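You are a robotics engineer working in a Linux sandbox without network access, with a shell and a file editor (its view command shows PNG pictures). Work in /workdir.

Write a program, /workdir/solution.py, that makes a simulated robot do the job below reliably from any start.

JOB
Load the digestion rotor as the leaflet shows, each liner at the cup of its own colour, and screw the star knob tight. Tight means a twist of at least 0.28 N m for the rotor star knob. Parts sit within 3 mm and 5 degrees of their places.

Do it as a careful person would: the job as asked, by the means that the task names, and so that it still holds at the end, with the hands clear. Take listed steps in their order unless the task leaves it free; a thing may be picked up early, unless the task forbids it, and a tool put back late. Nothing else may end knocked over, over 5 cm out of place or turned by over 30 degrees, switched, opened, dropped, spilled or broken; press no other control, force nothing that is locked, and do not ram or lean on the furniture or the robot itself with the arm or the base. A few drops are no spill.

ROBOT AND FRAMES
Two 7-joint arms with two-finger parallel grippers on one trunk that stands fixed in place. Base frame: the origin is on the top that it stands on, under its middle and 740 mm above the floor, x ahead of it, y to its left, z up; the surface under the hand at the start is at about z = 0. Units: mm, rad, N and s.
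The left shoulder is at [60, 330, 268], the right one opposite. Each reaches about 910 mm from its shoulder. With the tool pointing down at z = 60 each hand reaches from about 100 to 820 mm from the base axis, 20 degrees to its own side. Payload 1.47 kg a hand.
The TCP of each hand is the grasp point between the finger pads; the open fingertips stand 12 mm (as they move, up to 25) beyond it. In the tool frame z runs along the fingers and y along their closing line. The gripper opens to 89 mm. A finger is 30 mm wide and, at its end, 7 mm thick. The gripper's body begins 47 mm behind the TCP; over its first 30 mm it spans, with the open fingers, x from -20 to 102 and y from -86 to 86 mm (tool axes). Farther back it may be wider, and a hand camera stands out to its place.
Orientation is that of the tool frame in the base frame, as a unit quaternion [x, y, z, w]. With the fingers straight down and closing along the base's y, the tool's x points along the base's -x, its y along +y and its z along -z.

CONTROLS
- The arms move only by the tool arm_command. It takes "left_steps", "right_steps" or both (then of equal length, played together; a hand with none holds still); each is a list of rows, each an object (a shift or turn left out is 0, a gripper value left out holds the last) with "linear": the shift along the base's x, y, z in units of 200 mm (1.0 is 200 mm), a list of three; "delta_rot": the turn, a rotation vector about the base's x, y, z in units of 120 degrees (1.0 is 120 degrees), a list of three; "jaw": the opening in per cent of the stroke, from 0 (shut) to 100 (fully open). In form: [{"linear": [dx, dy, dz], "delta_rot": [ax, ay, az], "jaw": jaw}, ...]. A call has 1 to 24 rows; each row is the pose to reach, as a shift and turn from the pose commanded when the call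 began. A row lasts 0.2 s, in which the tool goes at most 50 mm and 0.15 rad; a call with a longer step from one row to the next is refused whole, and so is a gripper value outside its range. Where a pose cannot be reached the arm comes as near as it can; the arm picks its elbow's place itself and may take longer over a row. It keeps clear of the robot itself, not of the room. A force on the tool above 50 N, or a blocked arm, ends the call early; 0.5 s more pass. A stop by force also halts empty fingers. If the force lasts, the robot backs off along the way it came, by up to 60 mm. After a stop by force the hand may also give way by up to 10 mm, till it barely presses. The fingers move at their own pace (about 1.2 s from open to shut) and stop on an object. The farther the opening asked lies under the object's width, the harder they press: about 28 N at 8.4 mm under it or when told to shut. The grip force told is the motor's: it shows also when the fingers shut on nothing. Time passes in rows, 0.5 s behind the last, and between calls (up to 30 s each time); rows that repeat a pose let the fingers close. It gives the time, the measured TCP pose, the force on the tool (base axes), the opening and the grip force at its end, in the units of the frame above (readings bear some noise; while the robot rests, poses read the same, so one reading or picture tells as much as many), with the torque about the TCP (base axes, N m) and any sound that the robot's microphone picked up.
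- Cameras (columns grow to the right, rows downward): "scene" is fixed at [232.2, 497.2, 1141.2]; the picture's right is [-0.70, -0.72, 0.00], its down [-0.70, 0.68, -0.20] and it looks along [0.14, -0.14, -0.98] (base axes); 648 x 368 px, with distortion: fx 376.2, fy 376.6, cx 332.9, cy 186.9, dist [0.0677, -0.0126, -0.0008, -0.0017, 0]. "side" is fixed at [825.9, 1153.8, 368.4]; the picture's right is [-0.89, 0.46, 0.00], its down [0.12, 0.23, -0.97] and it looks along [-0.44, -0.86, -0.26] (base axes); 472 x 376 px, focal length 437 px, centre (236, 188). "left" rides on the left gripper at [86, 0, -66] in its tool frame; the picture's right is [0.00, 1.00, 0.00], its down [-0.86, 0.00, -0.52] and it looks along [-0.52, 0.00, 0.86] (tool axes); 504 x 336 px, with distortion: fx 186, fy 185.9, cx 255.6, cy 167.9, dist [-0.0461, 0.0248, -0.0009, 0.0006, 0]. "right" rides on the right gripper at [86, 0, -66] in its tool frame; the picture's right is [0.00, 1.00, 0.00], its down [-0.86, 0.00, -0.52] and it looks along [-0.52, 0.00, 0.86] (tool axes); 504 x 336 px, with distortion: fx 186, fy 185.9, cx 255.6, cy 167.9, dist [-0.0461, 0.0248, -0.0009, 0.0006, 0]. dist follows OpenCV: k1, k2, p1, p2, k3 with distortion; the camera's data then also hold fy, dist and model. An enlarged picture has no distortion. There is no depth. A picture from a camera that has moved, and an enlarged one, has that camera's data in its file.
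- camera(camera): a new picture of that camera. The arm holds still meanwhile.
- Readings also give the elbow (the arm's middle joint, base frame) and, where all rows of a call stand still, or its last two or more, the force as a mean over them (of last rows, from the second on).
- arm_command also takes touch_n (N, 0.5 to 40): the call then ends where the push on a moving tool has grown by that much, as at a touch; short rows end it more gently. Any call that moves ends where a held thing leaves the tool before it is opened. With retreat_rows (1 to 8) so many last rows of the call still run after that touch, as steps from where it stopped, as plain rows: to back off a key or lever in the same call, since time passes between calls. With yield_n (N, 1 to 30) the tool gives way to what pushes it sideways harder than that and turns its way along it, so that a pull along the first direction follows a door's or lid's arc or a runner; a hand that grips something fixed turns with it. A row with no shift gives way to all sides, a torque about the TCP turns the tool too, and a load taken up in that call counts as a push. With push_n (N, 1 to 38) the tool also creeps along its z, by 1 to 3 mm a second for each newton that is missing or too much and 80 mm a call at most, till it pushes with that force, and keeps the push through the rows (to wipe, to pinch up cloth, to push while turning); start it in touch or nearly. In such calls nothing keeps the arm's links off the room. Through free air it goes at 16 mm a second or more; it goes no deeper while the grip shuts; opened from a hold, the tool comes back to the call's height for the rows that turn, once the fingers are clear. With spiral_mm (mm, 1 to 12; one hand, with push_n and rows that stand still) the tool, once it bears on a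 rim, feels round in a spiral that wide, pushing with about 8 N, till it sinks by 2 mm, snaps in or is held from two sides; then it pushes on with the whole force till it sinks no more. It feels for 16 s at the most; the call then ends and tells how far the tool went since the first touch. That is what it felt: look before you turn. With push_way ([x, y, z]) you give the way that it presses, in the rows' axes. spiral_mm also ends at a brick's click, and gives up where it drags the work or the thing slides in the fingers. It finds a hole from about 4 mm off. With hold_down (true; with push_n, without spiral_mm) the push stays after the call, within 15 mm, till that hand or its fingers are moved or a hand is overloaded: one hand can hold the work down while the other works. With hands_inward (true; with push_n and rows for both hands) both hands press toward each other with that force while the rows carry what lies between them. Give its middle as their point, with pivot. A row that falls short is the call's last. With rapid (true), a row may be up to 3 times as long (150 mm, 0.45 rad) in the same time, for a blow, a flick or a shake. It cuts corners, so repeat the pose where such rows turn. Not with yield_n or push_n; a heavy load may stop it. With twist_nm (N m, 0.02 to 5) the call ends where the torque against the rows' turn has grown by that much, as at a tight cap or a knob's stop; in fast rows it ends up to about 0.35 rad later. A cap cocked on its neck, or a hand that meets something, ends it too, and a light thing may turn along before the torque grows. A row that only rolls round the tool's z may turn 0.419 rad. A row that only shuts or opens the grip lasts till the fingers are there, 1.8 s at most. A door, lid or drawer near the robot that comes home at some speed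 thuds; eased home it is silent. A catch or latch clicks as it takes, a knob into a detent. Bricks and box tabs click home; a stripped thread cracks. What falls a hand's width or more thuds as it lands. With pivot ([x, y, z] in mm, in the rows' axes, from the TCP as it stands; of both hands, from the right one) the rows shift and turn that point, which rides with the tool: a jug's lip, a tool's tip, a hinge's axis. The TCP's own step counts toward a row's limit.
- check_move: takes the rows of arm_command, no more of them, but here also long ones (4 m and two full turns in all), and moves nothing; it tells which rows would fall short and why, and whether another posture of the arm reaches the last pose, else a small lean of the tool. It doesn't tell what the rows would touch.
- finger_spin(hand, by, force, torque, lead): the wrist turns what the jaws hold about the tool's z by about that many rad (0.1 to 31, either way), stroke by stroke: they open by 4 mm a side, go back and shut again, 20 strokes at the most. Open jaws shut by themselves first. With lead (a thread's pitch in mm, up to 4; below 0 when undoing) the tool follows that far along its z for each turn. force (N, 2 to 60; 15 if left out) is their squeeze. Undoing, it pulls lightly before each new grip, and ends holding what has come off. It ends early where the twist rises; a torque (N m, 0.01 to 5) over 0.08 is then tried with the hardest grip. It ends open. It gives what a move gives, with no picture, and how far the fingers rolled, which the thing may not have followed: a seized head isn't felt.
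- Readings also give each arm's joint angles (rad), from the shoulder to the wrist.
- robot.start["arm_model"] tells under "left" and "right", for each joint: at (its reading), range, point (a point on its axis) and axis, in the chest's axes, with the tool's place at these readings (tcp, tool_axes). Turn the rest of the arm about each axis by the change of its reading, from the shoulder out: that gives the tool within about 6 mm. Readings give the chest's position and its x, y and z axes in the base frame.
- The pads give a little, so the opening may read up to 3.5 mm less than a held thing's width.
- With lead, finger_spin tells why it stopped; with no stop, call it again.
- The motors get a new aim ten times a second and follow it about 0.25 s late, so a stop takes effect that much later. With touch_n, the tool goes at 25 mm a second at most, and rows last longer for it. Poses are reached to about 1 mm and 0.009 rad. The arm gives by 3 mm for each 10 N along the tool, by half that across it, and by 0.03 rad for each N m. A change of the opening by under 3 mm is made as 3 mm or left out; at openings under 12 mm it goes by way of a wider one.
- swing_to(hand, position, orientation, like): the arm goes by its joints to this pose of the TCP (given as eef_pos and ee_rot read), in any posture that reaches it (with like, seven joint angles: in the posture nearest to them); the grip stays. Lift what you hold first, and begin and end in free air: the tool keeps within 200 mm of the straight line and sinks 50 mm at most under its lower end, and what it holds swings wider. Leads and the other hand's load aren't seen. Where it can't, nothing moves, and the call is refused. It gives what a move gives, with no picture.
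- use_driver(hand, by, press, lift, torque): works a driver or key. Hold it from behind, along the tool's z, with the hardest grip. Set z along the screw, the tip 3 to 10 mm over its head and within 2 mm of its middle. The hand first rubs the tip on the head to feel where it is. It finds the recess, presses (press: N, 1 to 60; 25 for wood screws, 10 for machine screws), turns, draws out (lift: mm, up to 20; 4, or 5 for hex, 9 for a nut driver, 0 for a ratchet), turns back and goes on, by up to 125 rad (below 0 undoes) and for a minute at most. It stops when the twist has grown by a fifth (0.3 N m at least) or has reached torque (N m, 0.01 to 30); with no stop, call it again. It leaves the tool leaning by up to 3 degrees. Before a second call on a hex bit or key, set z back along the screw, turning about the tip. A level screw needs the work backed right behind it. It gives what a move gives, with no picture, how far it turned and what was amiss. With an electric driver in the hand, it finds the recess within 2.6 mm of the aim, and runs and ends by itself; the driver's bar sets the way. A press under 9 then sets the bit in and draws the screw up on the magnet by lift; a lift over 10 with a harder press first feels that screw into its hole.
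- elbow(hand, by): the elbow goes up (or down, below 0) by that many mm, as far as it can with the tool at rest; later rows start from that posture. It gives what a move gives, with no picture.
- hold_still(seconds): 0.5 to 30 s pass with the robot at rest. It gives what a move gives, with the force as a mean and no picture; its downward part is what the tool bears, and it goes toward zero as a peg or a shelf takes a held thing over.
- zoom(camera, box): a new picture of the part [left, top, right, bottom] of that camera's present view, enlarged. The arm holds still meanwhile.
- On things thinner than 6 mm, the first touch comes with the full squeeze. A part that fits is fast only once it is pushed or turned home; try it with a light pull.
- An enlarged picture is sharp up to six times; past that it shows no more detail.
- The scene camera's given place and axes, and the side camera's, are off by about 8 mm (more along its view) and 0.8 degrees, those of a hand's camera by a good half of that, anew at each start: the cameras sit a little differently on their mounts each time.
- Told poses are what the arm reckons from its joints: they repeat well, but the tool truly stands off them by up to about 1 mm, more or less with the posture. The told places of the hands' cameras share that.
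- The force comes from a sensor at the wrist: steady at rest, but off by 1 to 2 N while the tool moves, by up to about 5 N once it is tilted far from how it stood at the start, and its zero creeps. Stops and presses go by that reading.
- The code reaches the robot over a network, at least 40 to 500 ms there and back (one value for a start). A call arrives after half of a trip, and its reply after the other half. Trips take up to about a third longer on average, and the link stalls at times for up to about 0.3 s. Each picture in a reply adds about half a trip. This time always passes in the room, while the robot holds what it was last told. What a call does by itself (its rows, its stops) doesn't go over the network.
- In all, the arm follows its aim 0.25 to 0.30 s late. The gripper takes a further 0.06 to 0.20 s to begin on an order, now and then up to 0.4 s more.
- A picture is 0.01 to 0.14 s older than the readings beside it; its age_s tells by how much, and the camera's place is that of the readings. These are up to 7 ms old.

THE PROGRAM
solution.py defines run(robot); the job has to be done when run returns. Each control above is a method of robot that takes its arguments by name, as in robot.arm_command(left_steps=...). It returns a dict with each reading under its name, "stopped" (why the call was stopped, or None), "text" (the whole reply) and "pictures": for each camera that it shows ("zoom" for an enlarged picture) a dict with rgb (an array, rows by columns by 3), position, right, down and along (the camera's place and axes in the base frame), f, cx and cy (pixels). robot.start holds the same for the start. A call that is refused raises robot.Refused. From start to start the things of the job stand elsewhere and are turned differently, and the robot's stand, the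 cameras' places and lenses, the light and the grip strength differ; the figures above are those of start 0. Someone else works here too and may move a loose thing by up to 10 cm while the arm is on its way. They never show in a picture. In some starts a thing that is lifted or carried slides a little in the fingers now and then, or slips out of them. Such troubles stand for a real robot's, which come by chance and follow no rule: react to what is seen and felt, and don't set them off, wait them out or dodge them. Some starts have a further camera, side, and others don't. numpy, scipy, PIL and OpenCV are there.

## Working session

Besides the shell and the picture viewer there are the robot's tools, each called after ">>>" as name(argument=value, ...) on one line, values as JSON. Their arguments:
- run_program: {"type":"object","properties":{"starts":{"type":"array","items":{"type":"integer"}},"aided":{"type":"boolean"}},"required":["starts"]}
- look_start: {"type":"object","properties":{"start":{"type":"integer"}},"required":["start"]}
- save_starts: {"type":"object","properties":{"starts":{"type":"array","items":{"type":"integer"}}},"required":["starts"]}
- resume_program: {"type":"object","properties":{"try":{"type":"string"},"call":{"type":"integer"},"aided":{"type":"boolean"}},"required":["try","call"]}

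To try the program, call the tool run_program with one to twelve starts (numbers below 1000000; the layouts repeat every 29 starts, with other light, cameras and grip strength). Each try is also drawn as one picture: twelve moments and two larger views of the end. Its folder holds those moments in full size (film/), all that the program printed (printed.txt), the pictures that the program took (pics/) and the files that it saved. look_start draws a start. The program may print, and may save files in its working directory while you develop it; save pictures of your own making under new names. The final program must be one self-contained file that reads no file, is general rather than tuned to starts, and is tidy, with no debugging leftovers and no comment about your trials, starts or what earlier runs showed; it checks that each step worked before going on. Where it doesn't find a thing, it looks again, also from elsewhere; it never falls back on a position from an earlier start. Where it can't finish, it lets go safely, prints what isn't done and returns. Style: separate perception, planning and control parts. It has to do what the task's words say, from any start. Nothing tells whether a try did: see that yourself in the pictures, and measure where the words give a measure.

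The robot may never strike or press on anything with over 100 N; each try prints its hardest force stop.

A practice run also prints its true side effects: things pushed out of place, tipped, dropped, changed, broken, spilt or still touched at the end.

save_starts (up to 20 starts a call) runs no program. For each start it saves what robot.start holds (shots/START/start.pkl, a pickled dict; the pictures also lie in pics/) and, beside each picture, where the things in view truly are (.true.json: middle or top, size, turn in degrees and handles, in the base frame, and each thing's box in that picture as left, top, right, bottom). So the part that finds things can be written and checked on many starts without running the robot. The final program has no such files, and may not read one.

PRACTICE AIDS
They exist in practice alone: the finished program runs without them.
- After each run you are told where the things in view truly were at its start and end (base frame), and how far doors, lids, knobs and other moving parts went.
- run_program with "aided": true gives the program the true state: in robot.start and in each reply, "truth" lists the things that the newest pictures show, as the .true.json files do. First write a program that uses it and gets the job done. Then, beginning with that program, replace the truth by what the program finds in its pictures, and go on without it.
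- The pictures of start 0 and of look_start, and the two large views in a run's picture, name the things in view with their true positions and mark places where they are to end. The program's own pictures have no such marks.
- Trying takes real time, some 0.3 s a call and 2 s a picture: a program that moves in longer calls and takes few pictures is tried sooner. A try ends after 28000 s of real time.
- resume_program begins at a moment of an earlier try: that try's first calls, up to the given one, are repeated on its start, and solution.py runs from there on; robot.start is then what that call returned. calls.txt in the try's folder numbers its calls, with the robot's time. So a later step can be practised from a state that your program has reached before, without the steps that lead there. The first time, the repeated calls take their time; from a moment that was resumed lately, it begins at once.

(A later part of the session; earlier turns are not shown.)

```bash
cd /workdir && cat src/a_head.py src/b_perception.py
```

```text
"""Load the digestion rotor: sleeves, liners, lids, clamping cross, then the star knob.

The file has five parts: the things and their sizes, perception, planning, control, and the job.
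Lengths are in mm, angles in rad, forces in N; places are in the robot's base frame.
"""
import itertools
from collections import Counter
from contextlib import suppress
from copy import copy
from dataclasses import dataclass, replace
from functools import lru_cache

import cv2
import numpy as np
from scipy.optimize import linear_sum_assignment, minimize
from scipy.spatial.transform import Rotation

# ======================================================================================
# The things and their sizes
# ======================================================================================

UP = np.array([0.0, 0.0, 1.0])
HUES = {"red": 2.0, "yellow": 46.0, "green": 140.0, "blue": 220.0}

PLATE_RADIUS, PLATE_TOP = 90.3, 12.0
CUP_CIRCLE, CUP_OUTER, CUP_INNER, CUP_TOP = 56.15, 26.6, 22.2, 35.9
POST_RADIUS, POST_TOP = 14.0, 121.5
SPINDLE_RADIUS, SPINDLE_TIP, SPINDLE_TOP = 5.0, 4.1, 167.2
THREAD_LENGTH, THREAD_PITCH = 8.8, 1.5
LEAFLET_WIDTH, LEAFLET_LENGTH, LEAFLET_LEAN = 420.0, 300.0, np.radians(30)
WALL_BEHIND_LEAFLET = 200.0


def turn(angle):
    """The rotation matrix of a turn about the vertical."""
    c, s = np.cos(angle), np.sin(angle)
    return np.array([[c, -s, 0.0], [s, c, 0.0], [0.0, 0.0, 1.0]])


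def spin(vector):
    """The rotation matrix of a rotation vector."""
    return Rotation.from_rotvec(vector).as_matrix()


def unit(vector):
    return vector / np.linalg.norm(vector, axis=-1, keepdims=True)


def turn_between(a, b):
    """The smallest rotation that takes one unit vector to another."""
    axis = np.cross(a, b)
    if np.linalg.norm(axis) < 1e-9:
        axis = np.cross(a, np.roll(a, 1) + 0.1) * 1e-9
    return spin(unit(axis) * np.arctan2(np.linalg.norm(axis), np.dot(a, b)))


def heading(vector):
    return np.arctan2(vector[..., 1], vector[..., 0])


def toward(angle):
    """Level unit vectors with these headings."""
    return np.stack([np.cos(angle), np.sin(angle), np.zeros_like(angle)], axis=-1)


def wrap(angle, period=2 * np.pi):
    return (angle + period / 2) % period - period / 2


def level_distance(a, b):
    return np.linalg.norm((np.asarray(a) - b)[..., :2], axis=-1)


@dataclass(frozen=True, eq=False)
class Pose:
    """A place and an orientation. A thing's own origin is the middle of its underside."""
    p: np.ndarray
    R: np.ndarray

    @staticmethod
    def standing(x, y, z=0.0, yaw=0.0):
        return Pose(np.array([x, y, z], float), turn(yaw))

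    def __matmul__(self, other):
        return Pose(self.p + self.R @ other.p, self.R @ other.R)

    def inverse(self):
        return Pose(-self.R.T @ self.p, self.R.T)

    def place(self, points):
        return np.asarray(points) @ self.R.T + self.p

    def shifted(self, shift):
        return Pose(self.p + shift, self.R)

    def raised(self, height):
        return self.shifted(height * UP)

    def is_near(self, other, distance, angle):
        return np.linalg.norm(self.p - other.p) < distance and np.trace(self.R.T @ other.R) > 1 + 2 * np.cos(angle)

    @property
    def yaw(self):
        return heading(self.R[:, 0])

    @property
    def tilt(self):
        return np.arccos(np.clip(self.R[2, 2], -1, 1))


@dataclass(frozen=True, eq=False)
class Kind:
    """What all things of one kind share."""
    name: str
    solids: tuple        # upright cylinders: x, y, radius, bottom, top
    period: float = 0.0  # the turn after which it looks the same; 0 for a round thing

    @property
    def height(self):
        return max(solid[4] for solid in self.solids)

    @property
    def radius(self):
        return max(np.hypot(solid[0], solid[1]) + solid[2] for solid in self.solids)


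def fourfold(distance, radius, bottom, top):
    return tuple((x, y, radius, bottom, top) for x, y, _ in distance * toward(np.arange(4) * np.pi / 2))


SLEEVE = Kind("sleeve", ((0, 0, 20.0, 0, 84.0),))
LINER = Kind("liner", ((0, 0, 16.0, 0, 104.0),))
LID = Kind("lid", ((0, 0, 12.5, 0, 8.0), (0, 0, 18.0, 8.0, 13.0), (0, 0, 9.0, 13.0, 28.0)))
CROSS = Kind("cross", ((0, 0, 24.0, 0, 30.0),) + fourfold(CUP_CIRCLE, 19.0, 0, 10.0) + fourfold(31.0, 11.0, 0, 10.0),
             period=np.pi / 2)
KNOB = Kind("knob", ((0, 0, 10.0, 0, 7.0), (0, 0, 22.0, 7.0, 21.0)), period=2 * np.pi / 5)
ROTOR = Kind("rotor", ((0, 0, PLATE_RADIUS, 0, PLATE_TOP), (0, 0, POST_RADIUS, 0, POST_TOP),
                       (0, 0, SPINDLE_RADIUS, 0, SPINDLE_TOP)) + fourfold(CUP_CIRCLE, CUP_OUTER, 0, CUP_TOP),
             period=np.pi / 2)
KIT = {SLEEVE: 4, LINER: 4, LID: 4, CROSS: 1, KNOB: 1}


@dataclass(eq=False)
class Thing:
    kind: Kind
    pose: Pose
    colour: str = None
    score: float = 0.0

    @property
    def top(self):
        return self.pose.place(self.kind.height * UP)

    @property
    def ball(self):
        """The middle and radius of a ball round the thing."""
        bottom = min(solid[3] for solid in self.kind.solids)
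        half = (self.kind.height - bottom) / 2
        return self.pose.place((bottom + half) * UP), np.hypot(half, self.kind.radius)


def carried(frame, things):
    """Things with poses in some frame, now in the frame that this one is given in."""
    return [replace(thing, pose=frame @ thing.pose) for thing in things]


# ======================================================================================
# Perception
# ======================================================================================

class Picture:
    """A picture with its camera. `mount` is that camera's correction (turn, shift), shared by its pictures."""

    def __init__(self, shot, mount=None):
        self.rgb = shot["rgb"]
        self.size = np.array(self.rgb.shape[1::-1])
        self.mount = np.zeros(6) if mount is None else mount
        u, _, v = np.linalg.svd(np.column_stack([shot["right"], shot["down"], shot["along"]]))
        self.told = Pose(np.asarray(shot["position"], float), u @ v)
        self.focal = np.array([shot["f"], shot.get("fy", shot["f"])])
        self.centre = np.array([shot["cx"], shot["cy"]]) - 0.5
        self.dist = shot.get("dist")
        self._maps = {}

    @property
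    def pose(self):
        return self.told @ Pose(self.mount[3:], spin(self.mount[:3]))

    def project(self, points):
        """Pixel places of points; what lies behind or far beside the camera lands outside the picture."""
        pose = self.pose
        local = (points - pose.p) @ pose.R
        ray = local[..., :2] / np.maximum(local[..., 2:], 1e-3)
        if self.dist is not None:
            k1, k2, p1, p2, k3 = self.dist
            x, y = ray[..., 0], ray[..., 1]
            r2 = np.minimum(x * x + y * y, 3.0)
            gain = 1 + r2 * (k1 + r2 * (k2 + r2 * k3))
            ray = np.stack([x * gain + 2 * p1 * x * y + p2 * (r2 + 2 * x * x),
                            y * gain + 2 * p2 * x * y + p1 * (r2 + 2 * y * y)], axis=-1)
        return np.clip(ray * self.focal + self.centre, -3e4, 3e4)

    def inside(self, pixels, border=1.0):
        return np.all((pixels >= border) & (pixels <= self.size - 1 - border), axis=-1)

    def scale(self, point):
        """Pixels per mm at a point."""
        pose = self.pose
        return self.focal[0] / max((point - pose.p) @ pose.R[:, 2], 1.0)

    def smooth(self, sigma):
        """The picture, blurred by about sigma pixels, on a logarithmic scale."""
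        key = "smooth", round(np.log2(max(sigma, 0.7)) * 2)
        if key not in self._maps:
            blurred = cv2.GaussianBlur(self.rgb.astype(np.float32), (0, 0), 2 ** (key[1] / 2))
            self._maps[key] = np.log(blurred + 20)
        return self._maps[key]

    def edge_directions(self, sigma):
        """Per pixel, cosine and sine of twice the edge normal's angle, fading where there is only grain."""
        key = "edges", round(np.log2(max(sigma, 0.7)) * 2)
        if key not in self._maps:
            image = self.smooth(sigma)
            gx, gy = cv2.Scharr(image, -1, 1, 0) / 32, cv2.Scharr(image, -1, 0, 1) / 32
            xx, yy, xy = (gx * gx).sum(2), (gy * gy).sum(2), (gx * gy).sum(2)
            grain = max(6 * np.quantile((xx + yy)[::4, ::4], 0.35), (0.02 / 2 ** (key[1] / 2)) ** 2)
            self._maps[key] = np.dstack([xx - yy, 2 * xy]) / (xx + yy + grain)[..., None]
        return self._maps[key]

    def colour(self, points):
        """The median colour at these points, or None if most of them are out of view."""
        pixels = self.project(points)
        seen = self.inside(pixels)
        return np.median(sample(self.rgb, pixels[seen]), axis=0) if seen.mean() >= 0.5 else None


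def sample(image, pixels):
    """Interpolated values of an image at pixel places of any shape; 0 outside."""
    flat = pixels.reshape(-1, 2).astype(np.float32)
    padded = np.concatenate([flat, np.zeros((-len(flat) % 512, 2), np.float32)]).reshape(-1, 512, 2)
    values = cv2.remap(image, padded, None, cv2.INTER_LINEAR)
    return values.reshape(-1, *image.shape[2:])[:len(flat)].reshape(pixels.shape[:-1] + image.shape[2:])


def hue_and_saturation(rgb):
    hsv = cv2.cvtColor(np.asarray(rgb, np.float32).reshape(1, -1, 3) / 255, cv2.COLOR_RGB2HSV)
    hsv = hsv.reshape(np.shape(rgb))
    return hsv[..., 0], hsv[..., 1]


def hue_gaps(hue):
    """How far a hue lies from each of the four marking colours, in degrees."""
    return np.abs(wrap(np.asarray(hue)[..., None] - np.array(list(HUES.values())), 360.0))


# ---- The leaflet and the rotor, from afar ---------------------------------------------

LEAFLET_STEP = 12.0
LEAFLET_PRINT = (  # the dark patches of its face: across, up, half width, half height, darkness
    (-150, 172, 43, 24, 1.0), (-150, 205, 8, 25, 0.7), (-52, 170, 42, 22, 0.4), (-52, 205, 33, 26, 0.8),
    (50, 170, 40, 22, 0.4), (50, 205, 30, 26, 0.35), (152, 170, 37, 22, 0.4), (152, 205, 28, 26, 0.25),
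    (-152, 42, 37, 30, 0.4), (-152, 88, 30, 14, 0.9), (-52, 22, 52, 16, 0.45), (-52, 76, 19, 15, 1.2),
    (52, 48, 46, 28, 1.0), (52, 85, 36, 34, 1.0), (152, 68, 45, 45, 1.1), (-70, 288, 135, 11, 0.5),
    (-17, 128, 12, 10, 1.0))


def leaflet_pattern():
    """Sample places across and up the leaflet's face, and how light it is at each."""
    across = np.arange(-LEAFLET_WIDTH / 2, LEAFLET_WIDTH / 2 - 1, LEAFLET_STEP) + LEAFLET_STEP / 2
    up = np.arange(0, LEAFLET_LENGTH - 1, LEAFLET_STEP) + LEAFLET_STEP / 2
    light = np.zeros((len(up), len(across)))
    for u, v, half_u, half_v, darkness in LEAFLET_PRINT:
        reach = np.hypot((across[None] - u) / (half_u + 3), (up[:, None] - v) / (half_v + 3))
        light = np.minimum(light, -darkness * np.clip((1.15 - reach) / 0.4, 0, 1))
    return across, up, light


def leaflet_face(pose, across, up):
    """Points on the face of a leaflet whose x runs along its foot and whose y points to the wall."""
    slope = np.array([0.0, np.sin(LEAFLET_LEAN), np.cos(LEAFLET_LEAN)])
    return pose.place(up[:, None, None] * slope + across[None, :, None] * np.array([1.0, 0.0, 0.0]))


def leaflet_likeness(pictures, points, patterns, windows):
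    """Evidence for each pattern (a column, with its window) in each set of face points (a row)."""
    total = 0.0
    for picture in pictures:
        pixels = picture.project(points)
        seen = picture.inside(pixels).astype(np.float32)
        sigma = 4 * picture.focal[0] / max(picture.pose.p[2] - 100, 200)
        light = sample(picture.smooth(sigma)[..., 1].copy(), pixels) * seen
        count = np.maximum(seen @ windows, 1.0)
        light_sum, pattern_sum = light @ windows, seen @ patterns
        joint = light @ patterns - light_sum * pattern_sum / count
        light_spread = light ** 2 @ windows - light_sum ** 2 / count + count * 0.01
        pattern_spread = seen @ patterns ** 2 - pattern_sum ** 2 / count + 1.0
        total = total + np.maximum(joint, 0) ** 2 / (light_spread * pattern_spread) * count / windows.sum(0)
    return total


def refine_leaflet(pictures, guess):
    across, up, light = leaflet_pattern()
    pattern = light.reshape(-1, 1)

    def moved(x):
        return Pose(guess.p + [x[0], x[1], 0], turn(x[2] / 200) @ guess.R)

    def cost(x):
        points = leaflet_face(moved(x), across, up).reshape(1, -1, 3)
        return -leaflet_likeness(pictures, points, pattern, np.ones_like(pattern)).item()

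    best = minimize(cost, np.zeros(3), method="Nelder-Mead",
                    options={"initial_simplex": np.vstack([np.zeros(3), 8 * np.eye(3)]), "xatol": 0.5, "fatol": 1e-3})
    return moved(best.x), -best.fun


def find_leaflet(pictures):
    """The pose of the leaflet's foot and the evidence for it, searched all over the table."""
    across, up, light = leaflet_pattern()
    strip = np.arange(-900, 901, LEAFLET_STEP)
    shifts = len(strip) - len(across) + 1
    patterns, windows = np.zeros((2, len(up), len(strip), shifts), np.float32)
    for i in range(shifts):
        patterns[:, i:i + len(across), i], windows[:, i:i + len(across), i] = light, 1
    patterns, windows = patterns.reshape(-1, shifts), windows.reshape(-1, shifts)
    distances = np.arange(100, 850, 18.0)
    found = []
    for yaw in np.radians(np.arange(-180, 1, 6.0)):
        feet = [Pose(distance * turn(yaw)[:, 1], turn(yaw)) for distance in distances]
        points = np.array([leaflet_face(foot, strip, up).reshape(-1, 3) for foot in feet], np.float32)
        evidence = leaflet_likeness(pictures, points, patterns, windows)
        i, j = np.unravel_index(evidence.argmax(), evidence.shape)
        found.append((evidence[i, j], feet[i].shifted((strip[j] - across[0]) * feet[i].R[:, 0])))
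    found.sort(key=lambda item: -item[0])
    return max((refine_leaflet(pictures, pose) for _, pose in found[:4]), key=lambda item: item[1])


def table_grid(centre, reach, step, height):
    axis = np.arange(-reach, reach + step / 2, step)
    x, y = np.meshgrid(centre[0] + axis, centre[1] + axis)
    return np.dstack([x, y, np.full_like(x, height)])


def ring_kernel(step, *rings):
    """A filter that adds up the weighted means over rings, each given as (inner, outer, weight)."""
    half = int(max(ring[1] for ring in rings) / step) + 1
    radius = np.hypot(*np.mgrid[-half:half + 1, -half:half + 1]) * step
    kernel = np.zeros_like(radius)
    for inner, outer, weight in rings:
        cover = np.clip(np.minimum(radius - inner if inner else step, outer - radius) / step + 0.5, 0, 1)
        kernel += weight * cover / cover.sum()
    return kernel.astype(np.float32)


def find_rotor(picture, centre, reach):
    """The rotor, by its four coloured cups: its pose, their colours in turn, and a score up to 1."""
    step = 3.0 if reach > 150 else 1.5
    grid = table_grid(centre, reach + PLATE_RADIUS, step, CUP_TOP - 4)
    hue, saturation = hue_and_saturation(sample(picture.rgb, picture.project(grid)))
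    members = np.clip((saturation[..., None] - 0.22) / 0.2, 0, 1) * np.clip(2 - hue_gaps(hue) / [12, 10, 30, 20], 0, 1)
    kernel = ring_kernel(step, (CUP_INNER - 1, CUP_OUTER, 1.0), (0, 9, -0.5), (36, 42, -1.0))
    rings = cv2.filter2D(members.astype(np.float32), -1, kernel)
    any_ring = np.maximum(rings.max(2), 0)
    best = (-1.0,)
    for yaw in np.radians(np.arange(0, 90, step)):
        offsets = np.rint(CUP_CIRCLE / step * toward(yaw + np.arange(4) * np.pi / 2)[:, :2]).astype(int)
        total = sum(np.roll(any_ring, (-dy, -dx), (0, 1)) for dx, dy in offsets)
        row, column = np.unravel_index(total.argmax(), total.shape)
        if total[row, column] > best[0]:
            best = total[row, column], yaw, row, column, offsets
    _, yaw, row, column, offsets = best
    match = rings[(row + offsets[:, 1]) % len(rings), (column + offsets[:, 0]) % len(rings)]
    cups, colours = linear_sum_assignment(-match)
    pose = Pose.standing(*grid[row, column, :2], yaw=yaw)
    return pose, [list(HUES)[i] for i in colours], match[cups, colours].mean()
```

```bash
cd /workdir && cat src/c_outline.py
```

```text
# ---- Outlines, and their fit to a picture ---------------------------------------------

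def arc(radius, z, count, centre=(0.0, 0.0), middle=0.0, span=2 * np.pi):
    """Points and tangents along a level arc."""
    angles = middle + ((np.arange(count) + 0.5) / count - 0.5) * span
    return radius * toward(angles) + [centre[0], centre[1], z], toward(angles + np.pi / 2)


def flanks(radius, bottom, top, count, eye):
    """Points and tangents along the two silhouette lines of an upright cylinder."""
    aside = np.arccos(min(radius / max(np.hypot(eye[0], eye[1]), 1e-6), 1.0))
    feet = radius * toward(heading(eye) + np.array([aside, -aside]))
    points = (feet[:, None] + np.linspace(bottom, top, count)[:, None] * UP).reshape(-1, 3)
    return points, np.tile(UP, (len(points), 1))


def lobes(radius, depth, z, count):
    """Points and tangents round a five-lobed outline."""
    angles = np.arange(count) * 2 * np.pi / count
    radii = (radius + depth * np.cos(5 * angles))[:, None]
    tangents = radii * toward(angles + np.pi / 2) - 5 * depth * np.sin(5 * angles)[:, None] * toward(angles)
    return radii * toward(angles) + z * UP, tangents / np.linalg.norm(tangents, axis=1, keepdims=True)


def edges_of(kind, eye):
    """The edges of a thing in its own frame, for a camera at `eye`."""
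    near = heading(eye)
    quarters = np.arange(4) * np.pi / 2
    if kind is SLEEVE:
        return [arc(20.0, 84, 48), arc(17.5, 84, 48), flanks(20.0, 6, 78, 12, eye), arc(20.0, 0, 14, middle=near, span=2.2)]
    if kind is LINER:
        return [arc(16.0, 104, 44), arc(13.6, 104, 44), flanks(16.0, 10, 98, 12, eye),
                arc(16.0, 100.4, 10, middle=near, span=2.2), arc(16.0, 85.4, 10, middle=near, span=2.2),
                arc(15.6, 0, 10, middle=near, span=2.2)]
    if kind is LID:
        return [arc(17.6, 13, 48), arc(18.0, 8.5, 16, middle=near, span=2.4), arc(9.0, 13, 16, middle=near, span=2.6),
                arc(7.5, 28, 24), flanks(9.0, 14, 26, 6, eye)]
    if kind is CROSS:
        rings = [(angle, CUP_CIRCLE * toward(angle)) for angle in quarters]
        return ([arc(24.0, 30, 48), arc(5.4, 30, 24)] + [arc(9.7, 10, 16, centre) for _, centre in rings]
                + [arc(19.0, 10, 20, centre, angle, 4.6) for angle, centre in rings])
    if kind is KNOB:
        return [lobes(20.2, 1.7, 21.3, 80), lobes(4.9, 0.4, 21.3, 25)]
    cups = [(centre, heading(eye - centre)) for centre in CUP_CIRCLE * toward(quarters)]
    return ([arc(PLATE_RADIUS, PLATE_TOP, 60), arc(SPINDLE_TIP, SPINDLE_TOP, 24)]
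            + [arc(CUP_OUTER, CUP_TOP, 24, centre, facing + np.pi, 3.5) for centre, facing in cups]
            + [arc(CUP_INNER, CUP_TOP, 24, centre, facing, 3.5) for centre, facing in cups])


def hidden(points, eye, things, shrink=0.8):
    """Which points lie behind one of the things, seen from `eye`."""
    blocked = np.zeros(len(points), bool)
    for thing in things:
        back = thing.pose.inverse()
        start = back.place(points)
        ray = back.place(eye) - start
        rise = np.where(np.abs(ray[:, 2]) < 1e-6, 1e-6, ray[:, 2])
        for x, y, radius, bottom, top in thing.kind.solids:
            ends = (np.array([[bottom + shrink], [top - shrink]]) - start[:, 2]) / rise
            first, last = np.maximum(ends.min(0), 0), np.minimum(ends.max(0), 1)
            offset = start[:, :2] - [x, y]
            nearest = np.clip(-(offset * ray[:, :2]).sum(1) / ((ray[:, :2] ** 2).sum(1) + 1e-9), first, last)
            blocked |= (first < last) & (np.linalg.norm(offset + nearest[:, None] * ray[:, :2], axis=1) < radius - shrink)
    return blocked


def outline(picture, thing, others):
    """The edge points and tangents of a thing that the camera can see, in the thing's frame."""
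    eye = picture.pose.p
    points, tangents = map(np.vstack, zip(*edges_of(thing.kind, thing.pose.inverse().place(eye))))
    visible = ~hidden(thing.pose.place(points), eye, [thing, *others])
    return points[visible], tangents[visible]


def edge_normals(picture, pose, points, tangents):
    pixels = picture.project(pose.place(points))
    along = picture.project(pose.place(points + 0.2 * tangents)) - pixels
    along /= np.linalg.norm(along, axis=1, keepdims=True) + 1e-9
    return pixels, np.column_stack([-along[:, 1], along[:, 0]])


def outline_scores(picture, thing, others, shifts, step):
    """How well the picture's edges follow the thing's outline, up to 1, for each shift of the thing."""
    points, tangents = outline(picture, thing, others)
    if len(points) < 20:
        return np.zeros(len(shifts))
    _, normals = edge_normals(picture, thing.pose, points, tangents)
    doubled = np.column_stack([normals[:, 0] ** 2 - normals[:, 1] ** 2, 2 * normals[:, 0] * normals[:, 1]])
    field_ = picture.edge_directions(0.5 * step * picture.scale(thing.pose.place(points.mean(0))))
    found = sample(field_, picture.project(thing.pose.place(points)[None] + shifts[:, None]))
    return (found * doubled).sum(2).mean(1)


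def slide_to_fit(picture, thing, others, reach, step, turns=(np.eye(3),), axes=np.eye(3)[:2]):
    """The best place of a thing among shifts along two axes and turns about its top."""
    steps = np.arange(-round(reach / step), round(reach / step) + 1) * step
    shifts = np.array(list(itertools.product(steps, steps))) @ axes
    top, best = thing.top, replace(thing, score=-1.0)
    for rotation in turns:
        turned = replace(thing, pose=Pose(top + rotation @ (thing.pose.p - top), rotation @ thing.pose.R))
        scores = outline_scores(picture, turned, others, shifts, step)
        if scores.max() > best.score:
            best = replace(turned, pose=turned.pose.shifted(shifts[scores.argmax()]), score=float(scores.max()))
    return best


def settle(picture, thing, others, reach, any_yaw=False):
    """The place of a standing thing to about half a mm, from a guess within `reach`."""
    yaws = np.arange(0, thing.kind.period, 0.08) if any_yaw else np.linspace(-0.1, 0.1, 5)
    for step in (3.0, 1.5, 0.5)[int(reach < 10):]:
        thing = slide_to_fit(picture, thing, others, reach, step, [turn(yaw) for yaw in (yaws if thing.kind.period else [0])])
        reach, yaws = step, np.linspace(-0.06, 0.06, 7)
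    return thing


def settle_at_any_depth(picture, thing, others, reach, depth):
    """Like settle, for a camera whose distance from the thing is in doubt by `depth`."""
    ray = unit(thing.pose.p - picture.pose.p)
    return max((settle(picture, replace(thing, pose=thing.pose.shifted(shift * ray)), others, reach)
                for shift in np.arange(-depth, depth + 1, 3.0)), key=lambda thing: thing.score)


def nearest_edges(picture, thing, others, width):
    """Outline points, each with the strongest edge within `width` mm of it, its normal, and pixels per mm."""
    points, tangents = outline(picture, thing, others)
    pixels, normals = edge_normals(picture, thing.pose, points, tangents)
    scale = picture.scale(thing.pose.place(thing.kind.height / 2 * UP))
    half = max(round(width * scale), 2) + 1
    across = np.arange(-half, half + 0.1, 0.5)
    profiles = sample(picture.smooth(0.8), pixels[:, None] + across[None, :, None] * normals[:, None])
    slopes = np.linalg.norm(profiles[:, 2:] - profiles[:, :-2], axis=2)
    peak, rows = slopes[:, 1:-1].argmax(1) + 1, np.arange(len(points))
    before, at, after = slopes[rows, peak - 1], slopes[rows, peak], slopes[rows, peak + 1]
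    offsets = across[peak + 1] + 0.25 * (before - after) / np.minimum(before - 2 * at + after, -1e-9)
    good = picture.inside(pixels, half + 1) & (at >= before) & (at >= after) & (at > 0.025)
    return points[good], (pixels + offsets[:, None] * normals)[good], normals[good], scale


def robust_solve(residuals, x, slack, softness, rounds):
    """Gauss-Newton steps on residuals in mm with outliers played down; x is drawn to 0 by its slack."""
    for _ in range(rounds):
        r = residuals(x)
        if len(r) < 12:
            break
        jacobian = np.column_stack([(residuals(x + delta) - r) / 1e-4 for delta in 1e-4 * np.eye(len(x))])
        weights = 3.0 / (1 + (r / softness) ** 2)
        weighted = jacobian.T * weights
        x = x - np.linalg.solve(weighted @ jacobian + np.diag(slack ** -2), weighted @ r + x / slack ** 2)
    return x


ON_TABLE = np.array([1e-4, 1e-4, 0.3, 20.0, 20.0, 1e-3])   # how far a pose may turn and shift, in its own axes
STANDING = np.array([1e-4, 1e-4, 0.3, 20.0, 20.0, 0.5])
LEANING = np.array([0.02, 0.02, 0.3, 20.0, 20.0, 1.0])
ON_SPINDLE = np.array([1e-4, 1e-4, 0.3, 0.3, 0.3, 20.0])
HELD = np.array([0.03, 0.03, 0.3, 20.0, 20.0, 20.0])
MOUNT_SLACK = np.array([0.01, 0.01, 0.01, 5.0, 5.0, 10.0])
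POSTURE_SLACK = 0.3


def nudged(pose, x):
    return pose @ Pose(x[3:6], spin(x[:3]))


def fit_pose(picture, thing, others, slack):
    """The pose of a thing to a fraction of a pixel, from a guess within a mm."""
    x = np.zeros(6)
    for width in (1.2, 0.8, 0.5, 0.4):
        points, edges, normals, scale = nearest_edges(picture, replace(thing, pose=nudged(thing.pose, x)), others, width)

        def residuals(x):
            return ((picture.project(nudged(thing.pose, x).place(points)) - edges) * normals).sum(1) / scale

        x = robust_solve(residuals, x, slack, max(width / 3, 0.4 / scale), 2)
    thing = replace(thing, pose=nudged(thing.pose, x))
    return replace(thing, score=float(outline_scores(picture, thing, others, np.zeros((1, 3)), 0.5)[0]))


def fit_mount(sightings, first, riders):
    """Corrects a camera's mount from pictures of one standing thing, each with the thing as it appears in it.

    `riders` are the things on it, in its frame. Returns the thing where it truly stands, and the median misfit of its edges in mm.
    """
    pictures = [picture for picture, _ in sightings]
    mount = pictures[0].mount
    matches = [nearest_edges(picture, thing, carried(thing.pose, riders), 0.8) for picture, thing in sightings]
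    slack = np.concatenate([ON_TABLE, MOUNT_SLACK, np.full(3 * len(pictures), POSTURE_SLACK)])
    x = np.zeros(len(slack))

    def poses(x):
        mount[:] = x[6:12]
        return [nudged(first.pose, x).shifted(shift) for shift in x[12:].reshape(-1, 3)]

    def residuals(x):
        return np.concatenate([((picture.project(pose.place(points)) - edges) * normals).sum(1) / scale
                               for picture, pose, (points, edges, normals, scale) in zip(pictures, poses(x), matches)])

    for softness in (20.0, 2.0, 0.5):
        x = robust_solve(residuals, x, slack, softness, 2)
    for width in (0.8, 0.5):
        matches = [nearest_edges(picture, replace(first, pose=pose), carried(pose, riders), width)
                   for picture, pose in zip(pictures, poses(x))]
        x = robust_solve(residuals, x, slack, width / 3, 2)
    misfit = float(np.median(np.abs(residuals(x))))
    return replace(first, pose=nudged(first.pose, x)), misfit


def find_loaded_rotor(picture, rotor, riders, colours):
    """The rotor with these things on it, which may have been shifted and turned since it was last seen."""
    found = settle(picture, rotor, carried(rotor.pose, riders), 15.0)
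    if found.score > 0.45:
        return found
    found = max(found, settle(picture, rotor, carried(rotor.pose, riders), 120.0, any_yaw=True), key=lambda thing: thing.score)
    votes = np.zeros(4)
    for cup, centre in enumerate(CUP_CIRCLE * toward(np.arange(4) * np.pi / 2)):
        points = found.pose.place(arc((CUP_OUTER + CUP_INNER) / 2, CUP_TOP, 36, centre)[0])
        points = points[~hidden(points, picture.pose.p, carried(found.pose, riders))]
        hue, saturation = hue_and_saturation(sample(picture.rgb, picture.project(np.vstack([points, found.top]))))
        for colour in hue_gaps(hue[saturation > 0.4]).argmin(1):
            votes[(cup - colours.index(list(HUES)[colour])) % 4] += 1
    return replace(found, pose=found.pose @ Pose.standing(0, 0, yaw=votes.argmax() * np.pi / 2))


def find_held(picture, part, tool, others):
    """A held part, which may have slid and turned between the pads since it was last seen."""
    best = fit_pose(picture, slide_to_fit(picture, part, others, 2.0, 0.5, axes=tool.R.T[[0, 2]]), others, HELD)
    if best.score < 0.8:
        twists = (-0.1, -0.05, 0.0, 0.05, 0.1) if part.kind is CROSS else (0.0,)
        turns = [spin(tilt * tool.R[:, 1]) @ turn(twist) for tilt in np.linspace(-0.32, 0.32, 9) for twist in twists]
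        other = slide_to_fit(picture, part, others, 14.0, 1.4, turns, tool.R.T[[0, 2]])
        turns = [spin(tilt * tool.R[:, 1]) for tilt in np.linspace(-0.06, 0.06, 7)]
        other = fit_pose(picture, slide_to_fit(picture, other, others, 2.5, 0.5, turns, tool.R.T[[0, 2]]), others, HELD)
        best = max(best, other, key=lambda thing: thing.score)
    return best


def shown_share(picture, thing, others):
    """The share of a thing's outline that is in the picture and behind none of the others."""
    points = outline(picture, thing, others)[0]
    return picture.inside(picture.project(thing.pose.place(points))).sum() / max(len(outline(picture, thing, [])[0]), 1)


# ---- Finding the loose parts ----------------------------------------------------------

DARK_MIDDLES = {  # each part shows a dark disc in a lighter ring: height, disc radius, ring radii, least contrast
    SLEEVE: (84, 15, 17.5, 21, 0.15), LINER: (104, 11, 13.5, 16.5, 0.1), LID: (19, 7, 12.5, 17, 0.2),
    KNOB: (18, 16, 26, 32, 0.25), CROSS: (8, 36, 78, 92, 0.1)}


def band_colour(picture, liner, others):
    """The colour of a liner's band, or None where the picture doesn't show it."""
    eye = picture.pose.p
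    near = heading(liner.pose.inverse().place(eye))
    points = liner.pose.place(np.vstack([arc(16.0, z, 7, middle=near, span=1.2)[0] for z in (90, 93, 96)]))
    points = points[~hidden(points, eye, [liner, *others])]
    rgb = picture.colour(points) if len(points) > 10 else None
    if rgb is None:
        return None
    hue, saturation = hue_and_saturation(rgb)
    gaps = hue_gaps(hue)
    return list(HUES)[gaps.argmin()] if saturation > 0.38 and gaps.min() < 25 else None


def coloured_like(picture, thing):
    """Whether a thing's surfaces have the colours of its kind."""
    def shade(radius, z):
        rgb = picture.colour(thing.pose.place(arc(radius, z, 24)[0]))
        return (np.nan,) * 3 if rgb is None else (*hue_and_saturation(rgb), rgb.mean() + 5)

    if thing.kind is SLEEVE:
        return any(12 < hue < 48 and saturation > 0.3 for hue, saturation, _ in (shade(18.7, 84), shade(15.0, 84)))
    if thing.kind is LINER:
        _, saturation, light = shade(14.8, 104)
        return saturation < 0.33 and light > 1.1 * shade(10.5, 104)[2] and light > 0.85 * shade(24, 104)[2]
    if thing.kind is LID:
        _, saturation, light = shade(15.0, 13)
        return saturation < 0.33 and light > 1.5 * shade(4.0, 28)[2] and light > 0.8 * shade(26, 0)[2]
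    if thing.kind is KNOB:
        _, saturation, light = shade(12.0, 21)
        return saturation < 0.35 and 1.35 * light < shade(33, 10)[2]
    hue, saturation, light = shade(15.0, 30)
    return 170 < hue < 250 and saturation > 0.1 and 1.15 * light < shade(85, 0)[2]


def find_parts(picture, kinds, centre, reach, others, could_stand):
    """Parts of these kinds that stand on the table round `centre`, best first."""
    step, found = 2.5, []
    light = picture.smooth(0.6 * picture.scale(np.array([centre[0], centre[1], 50.0]))).mean(2)
    for kind in kinds:
        height, disc, inner, outer, least = DARK_MIDDLES[kind]
        grid = table_grid(centre, reach + outer, step, height)
        pixels = picture.project(grid)
        contrast = cv2.filter2D(sample(light, np.clip(pixels, 0, picture.size - 1)), -1,
                                ring_kernel(step, (0, disc, -1.0), (inner, outer, 1.0)))
        peaks = (contrast == cv2.dilate(contrast, np.ones((9, 9)))) & (contrast > least) & picture.inside(pixels, 4)
        spots, strengths = grid[peaks], contrast[peaks]
        plausible = could_stand(spots * [1, 1, 0]) & ~hidden(spots, picture.pose.p, others)
        plausible &= level_distance(spots, centre) <= reach
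        for spot in spots[plausible][np.argsort(-strengths[plausible])][:25]:
            part = Thing(kind, Pose.standing(spot[0], spot[1]))
            part = settle(picture, part, others, {CROSS: 21.0, KNOB: 7.5}.get(kind, 4.5), any_yaw=True)
            if part.score > 0.2 and coloured_like(picture, part):
                found.append(part)
    found.sort(key=lambda part: -part.score)
    eye, distinct = picture.pose.p, []
    for part in found:
        if not hidden(part.pose.place([part.kind.height * 0.9 * UP]), eye, distinct, -3.0)[0]:
            distinct.append(replace(part, colour=band_colour(picture, part, others) if part.kind is LINER else None))
    return distinct
```

```bash
cd /workdir && cat src/e_planning.py
```

```text
# ======================================================================================
# Planning
# ======================================================================================

DOWN = np.diag([1.0, -1.0, -1.0])   # the tool with its fingers straight down and its camera toward +x
FULL_GAP = 88.8
OVER_PARTS = 122.0                  # a height that clears every part standing on the table
OVER_ROTOR = SPINDLE_TOP + 15
MOST_ROLL = 2.4                     # of the wrist, either way from having the camera outward
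PICK_SPARE, RELEASE_SPARE = 14.0, 9.0   # by how much the fingers open wider than a part
KNOB_STEP = KNOB.period / 2             # grips this far apart each have one pad on a lobe and one across two
LEANS = (0, 10, -10, 20, -20, 30, -30, 40)  # degrees


@dataclass(frozen=True)
class Grip:
    width: float
    depth: float          # of the fingertips under the part's top


GRIPS = {SLEEVE: Grip(40.0, 24.0), LINER: Grip(32.0, 17.0), LID: Grip(18.0, 12.5), CROSS: Grip(48.0, 17.0),
         KNOB: Grip(42.0, 13.0)}


# ---- The shapes of the robot and the room ---------------------------------------------

def tool_turn(yaw, lean=0.0):
    """The tool with its camera toward `yaw` and its fingertips leaning away from the camera."""
    return turn(yaw) @ DOWN @ spin([0.0, -lean, 0.0])


def fingertip(gap):
    """How far the fingertips stand beyond the TCP."""
    return np.sqrt(59 ** 2 - (gap / 2 - 7.5) ** 2) - 34


def box_skin(step, *ranges):
    """Points on the faces of a box."""
    axes = [np.linspace(low, high, max(int(np.ceil((high - low) / step)), 1) + 1) for low, high in ranges]
    points = np.array(list(itertools.product(*axes)))
    return points[np.any(np.isclose(points[..., None], np.array(ranges)), axis=(1, 2))]


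@lru_cache
def hand_skin(gap):
    """Points on the hand and its camera, in the tool frame."""
    tip, inner = fingertip(gap), gap / 2
    link_y, link_z = 52 + 0.39 * gap, -39 - 0.31 * gap
    finger = np.vstack([box_skin(11, (-16, 16), (inner, inner + 7), (tip - 9, tip)),
                        box_skin(11, (-16, 16), (inner, inner + 14), (tip - 40, tip - 9)),
                        *(box_skin(16, (-16, 16), (y - 8, y), (z - 20, z))
                          for y, z in np.linspace((inner + 17, tip - 42), (link_y, link_z), 4))])
    return np.vstack([finger, finger * [1, -1, 1],
                      box_skin(14, (-27, 27), (-51, 51), (-70, -47)), box_skin(19, (-37, 37), (-51, 51), (-155, -70)),
                      box_skin(12, (-55, -37), (-17, 17), (-120, -84)), box_skin(14, (75, 108), (-14, 14), (-100, -64)),
                      box_skin(14, (50, 75), (-14, 14), (-125, -90))])


def thing_skin(thing):
    """Points on a thing's solids."""
    return thing.pose.place(np.vstack([arc(radius, z, 12, (x, y))[0] for x, y, radius, bottom, top in thing.kind.solids
                                       for z in np.linspace(bottom, top, int((top - bottom) / 25) + 2)]))


def fingers(tool, gap):
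    """The fingers as a thing that hides others from the hand's camera."""
    tip = fingertip(gap)
    pads = [(x, side * (gap / 2 + 6), 7.0, tip - 40, tip + 1) for x in (-11, 0, 11) for side in (-1, 1)]
    links = [(x, side * (gap / 2 + y), 14.0, -70, tip - z) for x in (-6, 6) for side in (-1, 1) for y, z in ((13, 30), (30, 50))]
    return Thing(Kind("fingers", tuple(pads + links)), tool)


def rod(start, end, radius):
    axis = np.asarray(end, float) - start
    length = np.linalg.norm(axis)
    return Thing(Kind("rod", ((0, 0, radius, -0.6 * radius, length + 0.6 * radius),)),
                 Pose(np.asarray(start, float), turn_between(UP, axis / length)))


MAST = [Thing(Kind("mast", ((0, 0, 47.0, 0, 87.0),) + tuple((x, y, 18.0, 85.0, 106.0) for x in range(-105, 57, 20)
                                                            for y in (-12, 12))), Pose.standing(0, 0)),
        rod((-5, 0, 105), (-190, 0, 815), 19.0)]


def distance_to(thing, points):
    """The distance of points from a thing; below 0 inside it."""
    local = (points - thing.pose.p) @ thing.pose.R
    distance = np.full(points.shape[:-1], np.inf)
    for x, y, radius, bottom, top in thing.kind.solids:
        aside = np.hypot(local[..., 0] - x, local[..., 1] - y) - radius
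        above = np.maximum(bottom - local[..., 2], local[..., 2] - top)
        outside = np.hypot(np.maximum(aside, 0), np.maximum(above, 0))
        distance = np.minimum(distance, outside + np.minimum(np.maximum(aside, above), 0))
    return distance


@dataclass
class Room:
    """What is in an arm's way: things, the leaflet (known to within `doubt`) and the wall behind it."""
    things: list
    leaflet: Pose
    doubt: float = 0.0

    def without(self, *things):
        return replace(self, things=[thing for thing in self.things if thing not in things])

    def cleared(self, spot, *kinds):
        """The room without the things of these kinds that stand at a spot."""
        return self.without(*(thing for thing in self.things if thing.kind in kinds and level_distance(thing.pose.p, spot) < 10))

    def behind_leaflet(self, points):
        """The distance of points from the leaflet and the wall."""
        across, back, up = np.moveaxis((points - self.leaflet.p) @ self.leaflet.R, -1, 0)
        stand = np.maximum(np.maximum(np.abs(across) - LEAFLET_WIDTH / 2, up - LEAFLET_LENGTH * np.cos(LEAFLET_LEAN)),
                           up * np.sin(LEAFLET_LEAN) - back * np.cos(LEAFLET_LEAN))
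        return np.minimum(stand, WALL_BEHIND_LEAFLET - back) - self.doubt

    def distance(self, points, horizon=120.0):
        """The distance of points from the nearest obstacle, exact up to `horizon`."""
        distance = self.behind_leaflet(points)
        for thing in self.things:
            centre, radius = thing.ball
            near = ((points - centre) ** 2).sum(-1) < (radius + horizon) ** 2
            distance[near] = np.minimum(distance[near], distance_to(thing, points[near]))
        return distance

    def could_stand(self, spots):
        """Whether a part's middle could be over these spots of the table."""
        return self.distance(spots * [1, 1, 0] + 6 * UP, 30.0) > 8


class Linkage:
    """An arm in the posture that keeps its elbow up, in the upright plane through its wrist."""
    FOREARM_KINK = 0.222
    WRIST_SPAN = 144.0, 636.0   # least and greatest distance from the shoulder
    COLUMN_RADIUS = 67.0        # the robot keeps its hand out of this

    def __init__(self, model, chest):
        joints, tool = chest.place(model["point"]), chest.place(model["tcp"])
        self.shoulder = joints[1]
        self.upper, self.fore = np.linalg.norm(joints[3] - joints[1]), np.linalg.norm(joints[5] - joints[3])
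        self.back = (tool - joints[5]) @ chest.R @ model["tool_axes"][2]
        self.aside = np.sqrt(np.sum((tool - joints[5]) ** 2) - self.back ** 2)
        self.sense = np.sign(model["axis"][0][2])

    def posture(self, p, R):
        """For tool poses: the arm's bends (shoulder, elbow, wrist, behind the tool), and its slack in mm."""
        along = R[..., 2]
        hub = p - self.back * along
        forearm = toward(heading(hub - self.shoulder))
        for _ in range(3):
            outward = unit(forearm - along * (forearm * along).sum(-1, keepdims=True))
            wrist = hub - self.aside * outward
            ray = wrist - self.shoulder
            span, radius, level = np.linalg.norm(ray, axis=-1), level_distance(ray, 0), toward(heading(ray))
            cosine = (self.upper ** 2 + span ** 2 - self.fore ** 2) / (2 * self.upper * span)
            rise = (np.arctan2(ray[..., 2], radius) + np.arccos(np.clip(cosine, -1, 1)))[..., None]
            elbow = self.shoulder + self.upper * (level * np.cos(rise) + UP * np.sin(rise))
            drop = np.arcsin(unit(wrist - elbow)[..., 2:]) - self.FOREARM_KINK
            forearm = level * np.cos(drop) + UP * np.sin(drop)
        bend = -(along * (UP * np.cos(drop) - level * np.sin(drop))).sum(-1)
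        roll = np.arccos(np.clip((R[..., 0] * outward).sum(-1), -1, 1))
        slack = np.min([span - self.WRIST_SPAN[0], self.WRIST_SPAN[1] - span,
                        level_distance(hub, self.shoulder) - self.aside - 45,
                        200 * (bend - 0.25), 200 * (MOST_ROLL - roll), 200 * (2.9 - np.abs(heading(ray)))], axis=0)
        return np.stack([np.broadcast_to(self.shoulder, p.shape), elbow, wrist, hub], axis=-2), slack

    def roll(self, tool):
        return wrap(heading(tool.R[:, 0]) - heading(tool.p - self.shoulder))

    def shape(self, tool, elbow=None):
        """The whole arm as things."""
        shoulder, planned, wrist, hub = self.posture(tool.p, tool.R)[0]
        elbow = planned if elbow is None else elbow
        return [rod(shoulder * [1, 1, 0] + 28 * UP, shoulder, 52.0), rod(shoulder, elbow, 65.0), rod(elbow, wrist, 65.0),
                rod(wrist, hub, 55.0), rod(hub, tool.p, 55.0),
                rod(tool.place([0, -60, -60]), tool.place([0, 60, -60]), 45.0),
                rod(tool.place([0, 0, -95]), tool.place([85, 0, -85]), 38.0)]

    def margins(self, room, tools, skin):
        """For each tool pose, how far the arm and `skin` keep from the room, and its slack."""
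        p, R = np.array([tool.p for tool in tools]), np.array([tool.R for tool in tools])
        bends, slack = self.posture(p, R)
        links = np.concatenate([bends, (p - 155 * R[..., 2])[:, None]], axis=1)
        links = np.linspace(links[:, :-1], links[:, 1:], 8, axis=2)
        arm = (room.distance(links) - np.array([60, 58, 48, 45])[:, None]).min((1, 2))
        points = skin @ R.transpose(0, 2, 1) + p[:, None]
        column = np.hypot(level_distance(points, self.shoulder), np.maximum(points[..., 2] - self.shoulder[2], 0))
        hand = np.minimum(room.distance(points, 45.0), column - self.COLUMN_RADIUS).min(1)
        return np.minimum(arm, hand), slack


# ---- Where to grip, and where to look from --------------------------------------------

def grip_pose(kind, yaw, lean):
    """The tool in a part's own frame, gripping it. A leaning pad takes the part near its lower corner."""
    grip, R = GRIPS[kind], tool_turn(yaw, lean)
    contact = np.array([18 * lean, 0.0, fingertip(grip.width)])
    corner_drop = (16 - 18 * abs(lean)) * np.sin(abs(lean))
    return Pose((kind.height - grip.depth + corner_drop) * UP - R @ contact, R)


def turns_of(kind):
    """Turns about the vertical at which a part may be set down."""
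    return np.arange(0, 2 * np.pi - 0.01, kind.period if kind is CROSS else np.pi / 12)


def best_descents(arm, room, tools, gap, rise, penalties=0.0):
    """Tool poses that the hand can come straight down to from `rise` above: (worth, pose), best first."""
    slack = np.min([arm.posture(np.array([tool.p + height * UP for tool in tools]), np.array([tool.R for tool in tools]))[1]
                    for height in np.linspace(0, rise, 4)], axis=0)
    ranked = []
    for tool, spare, penalty in zip(tools, slack, np.broadcast_to(penalties, len(tools))):
        if spare > 0:
            heights = np.linspace(0, rise, int(rise / 35) + 2)
            margin = arm.margins(room, [tool.raised(height) for height in heights], hand_skin(gap))[0].min()
            if margin > 1:
                worth = min(margin, 14) - 2 * max(5 - margin, 0) + 0.1 * min(spare, 30) - 1.5 * abs(arm.roll(tool)) - penalty
                ranked.append((worth, tool))
    return sorted(ranked, key=lambda item: -item[0])


def pick_poses(arm, room, part, lean, rise=OVER_PARTS):
    grip = GRIPS[part.kind]
    yaws = KNOB_STEP * (np.arange(10) + 0.5) if part.kind is KNOB else np.arange(24) * np.pi / 12
    upright = Pose.standing(*part.pose.p, yaw=part.pose.yaw)
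    tools = [upright @ grip_pose(part.kind, yaw, lean) for yaw in yaws]
    return best_descents(arm, room.without(part), tools, grip.width + PICK_SPARE, rise)


def put_poses(arm, room, kind, hold, place, rise, view=None):
    """Tool poses that set a held part (at `hold` in the tool frame) at `place`, the camera toward `view` if given."""
    tools = [place @ Pose.standing(0, 0, yaw=yaw) @ hold.inverse() for yaw in turns_of(kind)]
    askew = 0.0 if view is None else np.abs(wrap(np.array([tool.yaw for tool in tools]) - view))
    return best_descents(arm, room, tools, GRIPS[kind].width + RELEASE_SPARE, rise, 6 * np.maximum(askew - 1.3, 0))


def free_turns(arm, room, tool):
    """How far the hand on the knob can turn back and on, as whole numbers of steps (back first)."""
    limits = []
    for way in (1, -1):
        tools = [Pose(tool.p, turn(way * half * KNOB_STEP / 2) @ tool.R) for half in range(1, 17)]
        margin, slack = arm.margins(room, tools, hand_skin(GRIPS[KNOB].width + PICK_SPARE))
        limits.append(way * (int(np.argmin(np.append((margin > 6) & (slack > 0), False))) // 2))
    return limits


# ---- Ways through the air -------------------------------------------------------------

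def polar(arm, tool):
    """A tool pose as heading, radius, height, roll and tilt (two numbers) about the arm's column."""
    angle, roll = heading(tool.p - arm.shoulder), arm.roll(tool)
    tilt = Rotation.from_matrix(turn(-angle - roll) @ tool.R @ DOWN).as_rotvec()
    return np.array([angle, level_distance(tool.p, arm.shoulder), tool.p[2], roll, *tilt])


def from_polar(arm, x):
    return Pose(arm.shoulder * [1, 1, 0] + x[1] * toward(x[0]) + x[2] * UP, turn(x[0] + x[3]) @ spin(x[4:]) @ DOWN)


def polar_leg(arm, start, end):
    """Tool poses a row apart from one polar pose to another."""
    change = end - start
    length = np.linalg.norm([change[0] * max(start[1], end[1]), change[1], change[2]])
    angle = abs(change[0] + change[3]) + np.linalg.norm(change[4:])
    count = int(np.ceil(max(length / 40, angle / 0.135)))
    return [from_polar(arm, start + change * step / count) for step in range(1, count + 1)]


def detours(a, b):
    """Lists of stops that lead from one polar pose to another, the plainest first."""
    def by_way_of(radii, lift, slant=0.0):
        stops = [a + slant * (b - a), b + slant * (a - b)]
        for stop, radius in zip(stops, radii):
            stop[1:3] = radius, max(a[2], b[2]) + lift
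        return [a, *stops, b]

    yield [a, b]
    for lift, bulge, slant in sorted(itertools.product((0, 40, 90, 160), (0, 70, -70, 150, -150), (0.0, 0.25)),
                                     key=lambda detour: detour[0] + abs(detour[1]) + 100 * detour[2]):
        yield by_way_of((a[1] + bulge, b[1] + bulge), lift, slant)
    for lift, radius in itertools.product((0, 70, 150), (min(a[1], b[1]), 350, 230)):
        yield by_way_of((radius, radius), lift)


def plan_way(arm, room, start, goal, skin, roll=None):
    """Legs of tool poses from start to goal that keep clear of the room, or None."""
    a, b = polar(arm, start), polar(arm, goal)
    if roll is not None:
        a[3] = roll + wrap(a[3] - roll)
    margins, slacks = arm.margins(room, [start, goal], skin)
    best, best_cost = None, np.inf
    for stops in detours(a, b):
        legs = [leg for leg in (polar_leg(arm, *pair) for pair in zip(stops, stops[1:])) if leg]
        tools = [tool for leg in legs for tool in leg]
        if not tools:
            return []
        if arm.posture(np.array([tool.p for tool in tools]), np.array([tool.R for tool in tools]))[1].min() < min(*slacks, 0) - 5:
            continue
        margin = arm.margins(room, tools, skin)[0]
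        gone = np.array([[np.linalg.norm(tool.p - end.p) for end in (start, goal)] for tool in tools])
        wanted = np.minimum((margins - 2 + 0.15 * gone).min(1), 22.0)
        cost = np.maximum(wanted - margin, 0).max()
        if cost < best_cost and margin.min() > min(*margins, 10.0) - 3:
            best, best_cost = legs, cost
        if best_cost == 0:
            break
    return best


def parking_poses(arm, room, work):
    """Poses for an idle arm that it can swing to from the last spot of the work, the farthest from them all first."""
    angles = np.radians(np.arange(-160, 161, 10))
    home = np.abs(angles - heading(work[-1] - arm.shoulder)).argmin()
    found = []
    for radius, height in itertools.product((190, 260, 330), (470, 550)):
        tools = [from_polar(arm, np.array([angle, radius, height, 0, 0, 0, 0])) for angle in angles]
        margin, slack = arm.margins(room, tools, hand_skin(FULL_GAP))
        free = (margin > 20) & (slack > 0)
        for i, tool in enumerate(tools):
            if free[min(i, home):max(i, home) + 1].all():
                bends = np.vstack([arm.posture(tool.p, tool.R)[0][1:], tool.place([100, 0, 0])])
                distances = level_distance(bends[:, None], work).min(1)
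                found.append((distances.min() + 0.2 * distances.mean() + 0.2 * height, tool))
    return [tool for _, tool in sorted(found, key=lambda item: -item[0])]


def viewing_pose(arm, room, spot, height, roll, skin):
    """A free pose with this roll, as nearly at `height` over the spot as may be; or None."""
    angle, radius = heading(spot - arm.shoulder), level_distance(spot, arm.shoulder)
    changes = sorted(itertools.product((0, 40, -40, 90, -90, -160, -240), (0, 50, 100)), key=lambda c: abs(c[0]) + c[1])
    for outward, upward in changes:
        tool = from_polar(arm, np.array([angle, radius + outward, height + upward, roll, 0, 0, 0]))
        margin, slack = arm.margins(room, [tool], skin)
        if margin[0] > 20 and slack[0] > 0:
            return tool
    return None
```

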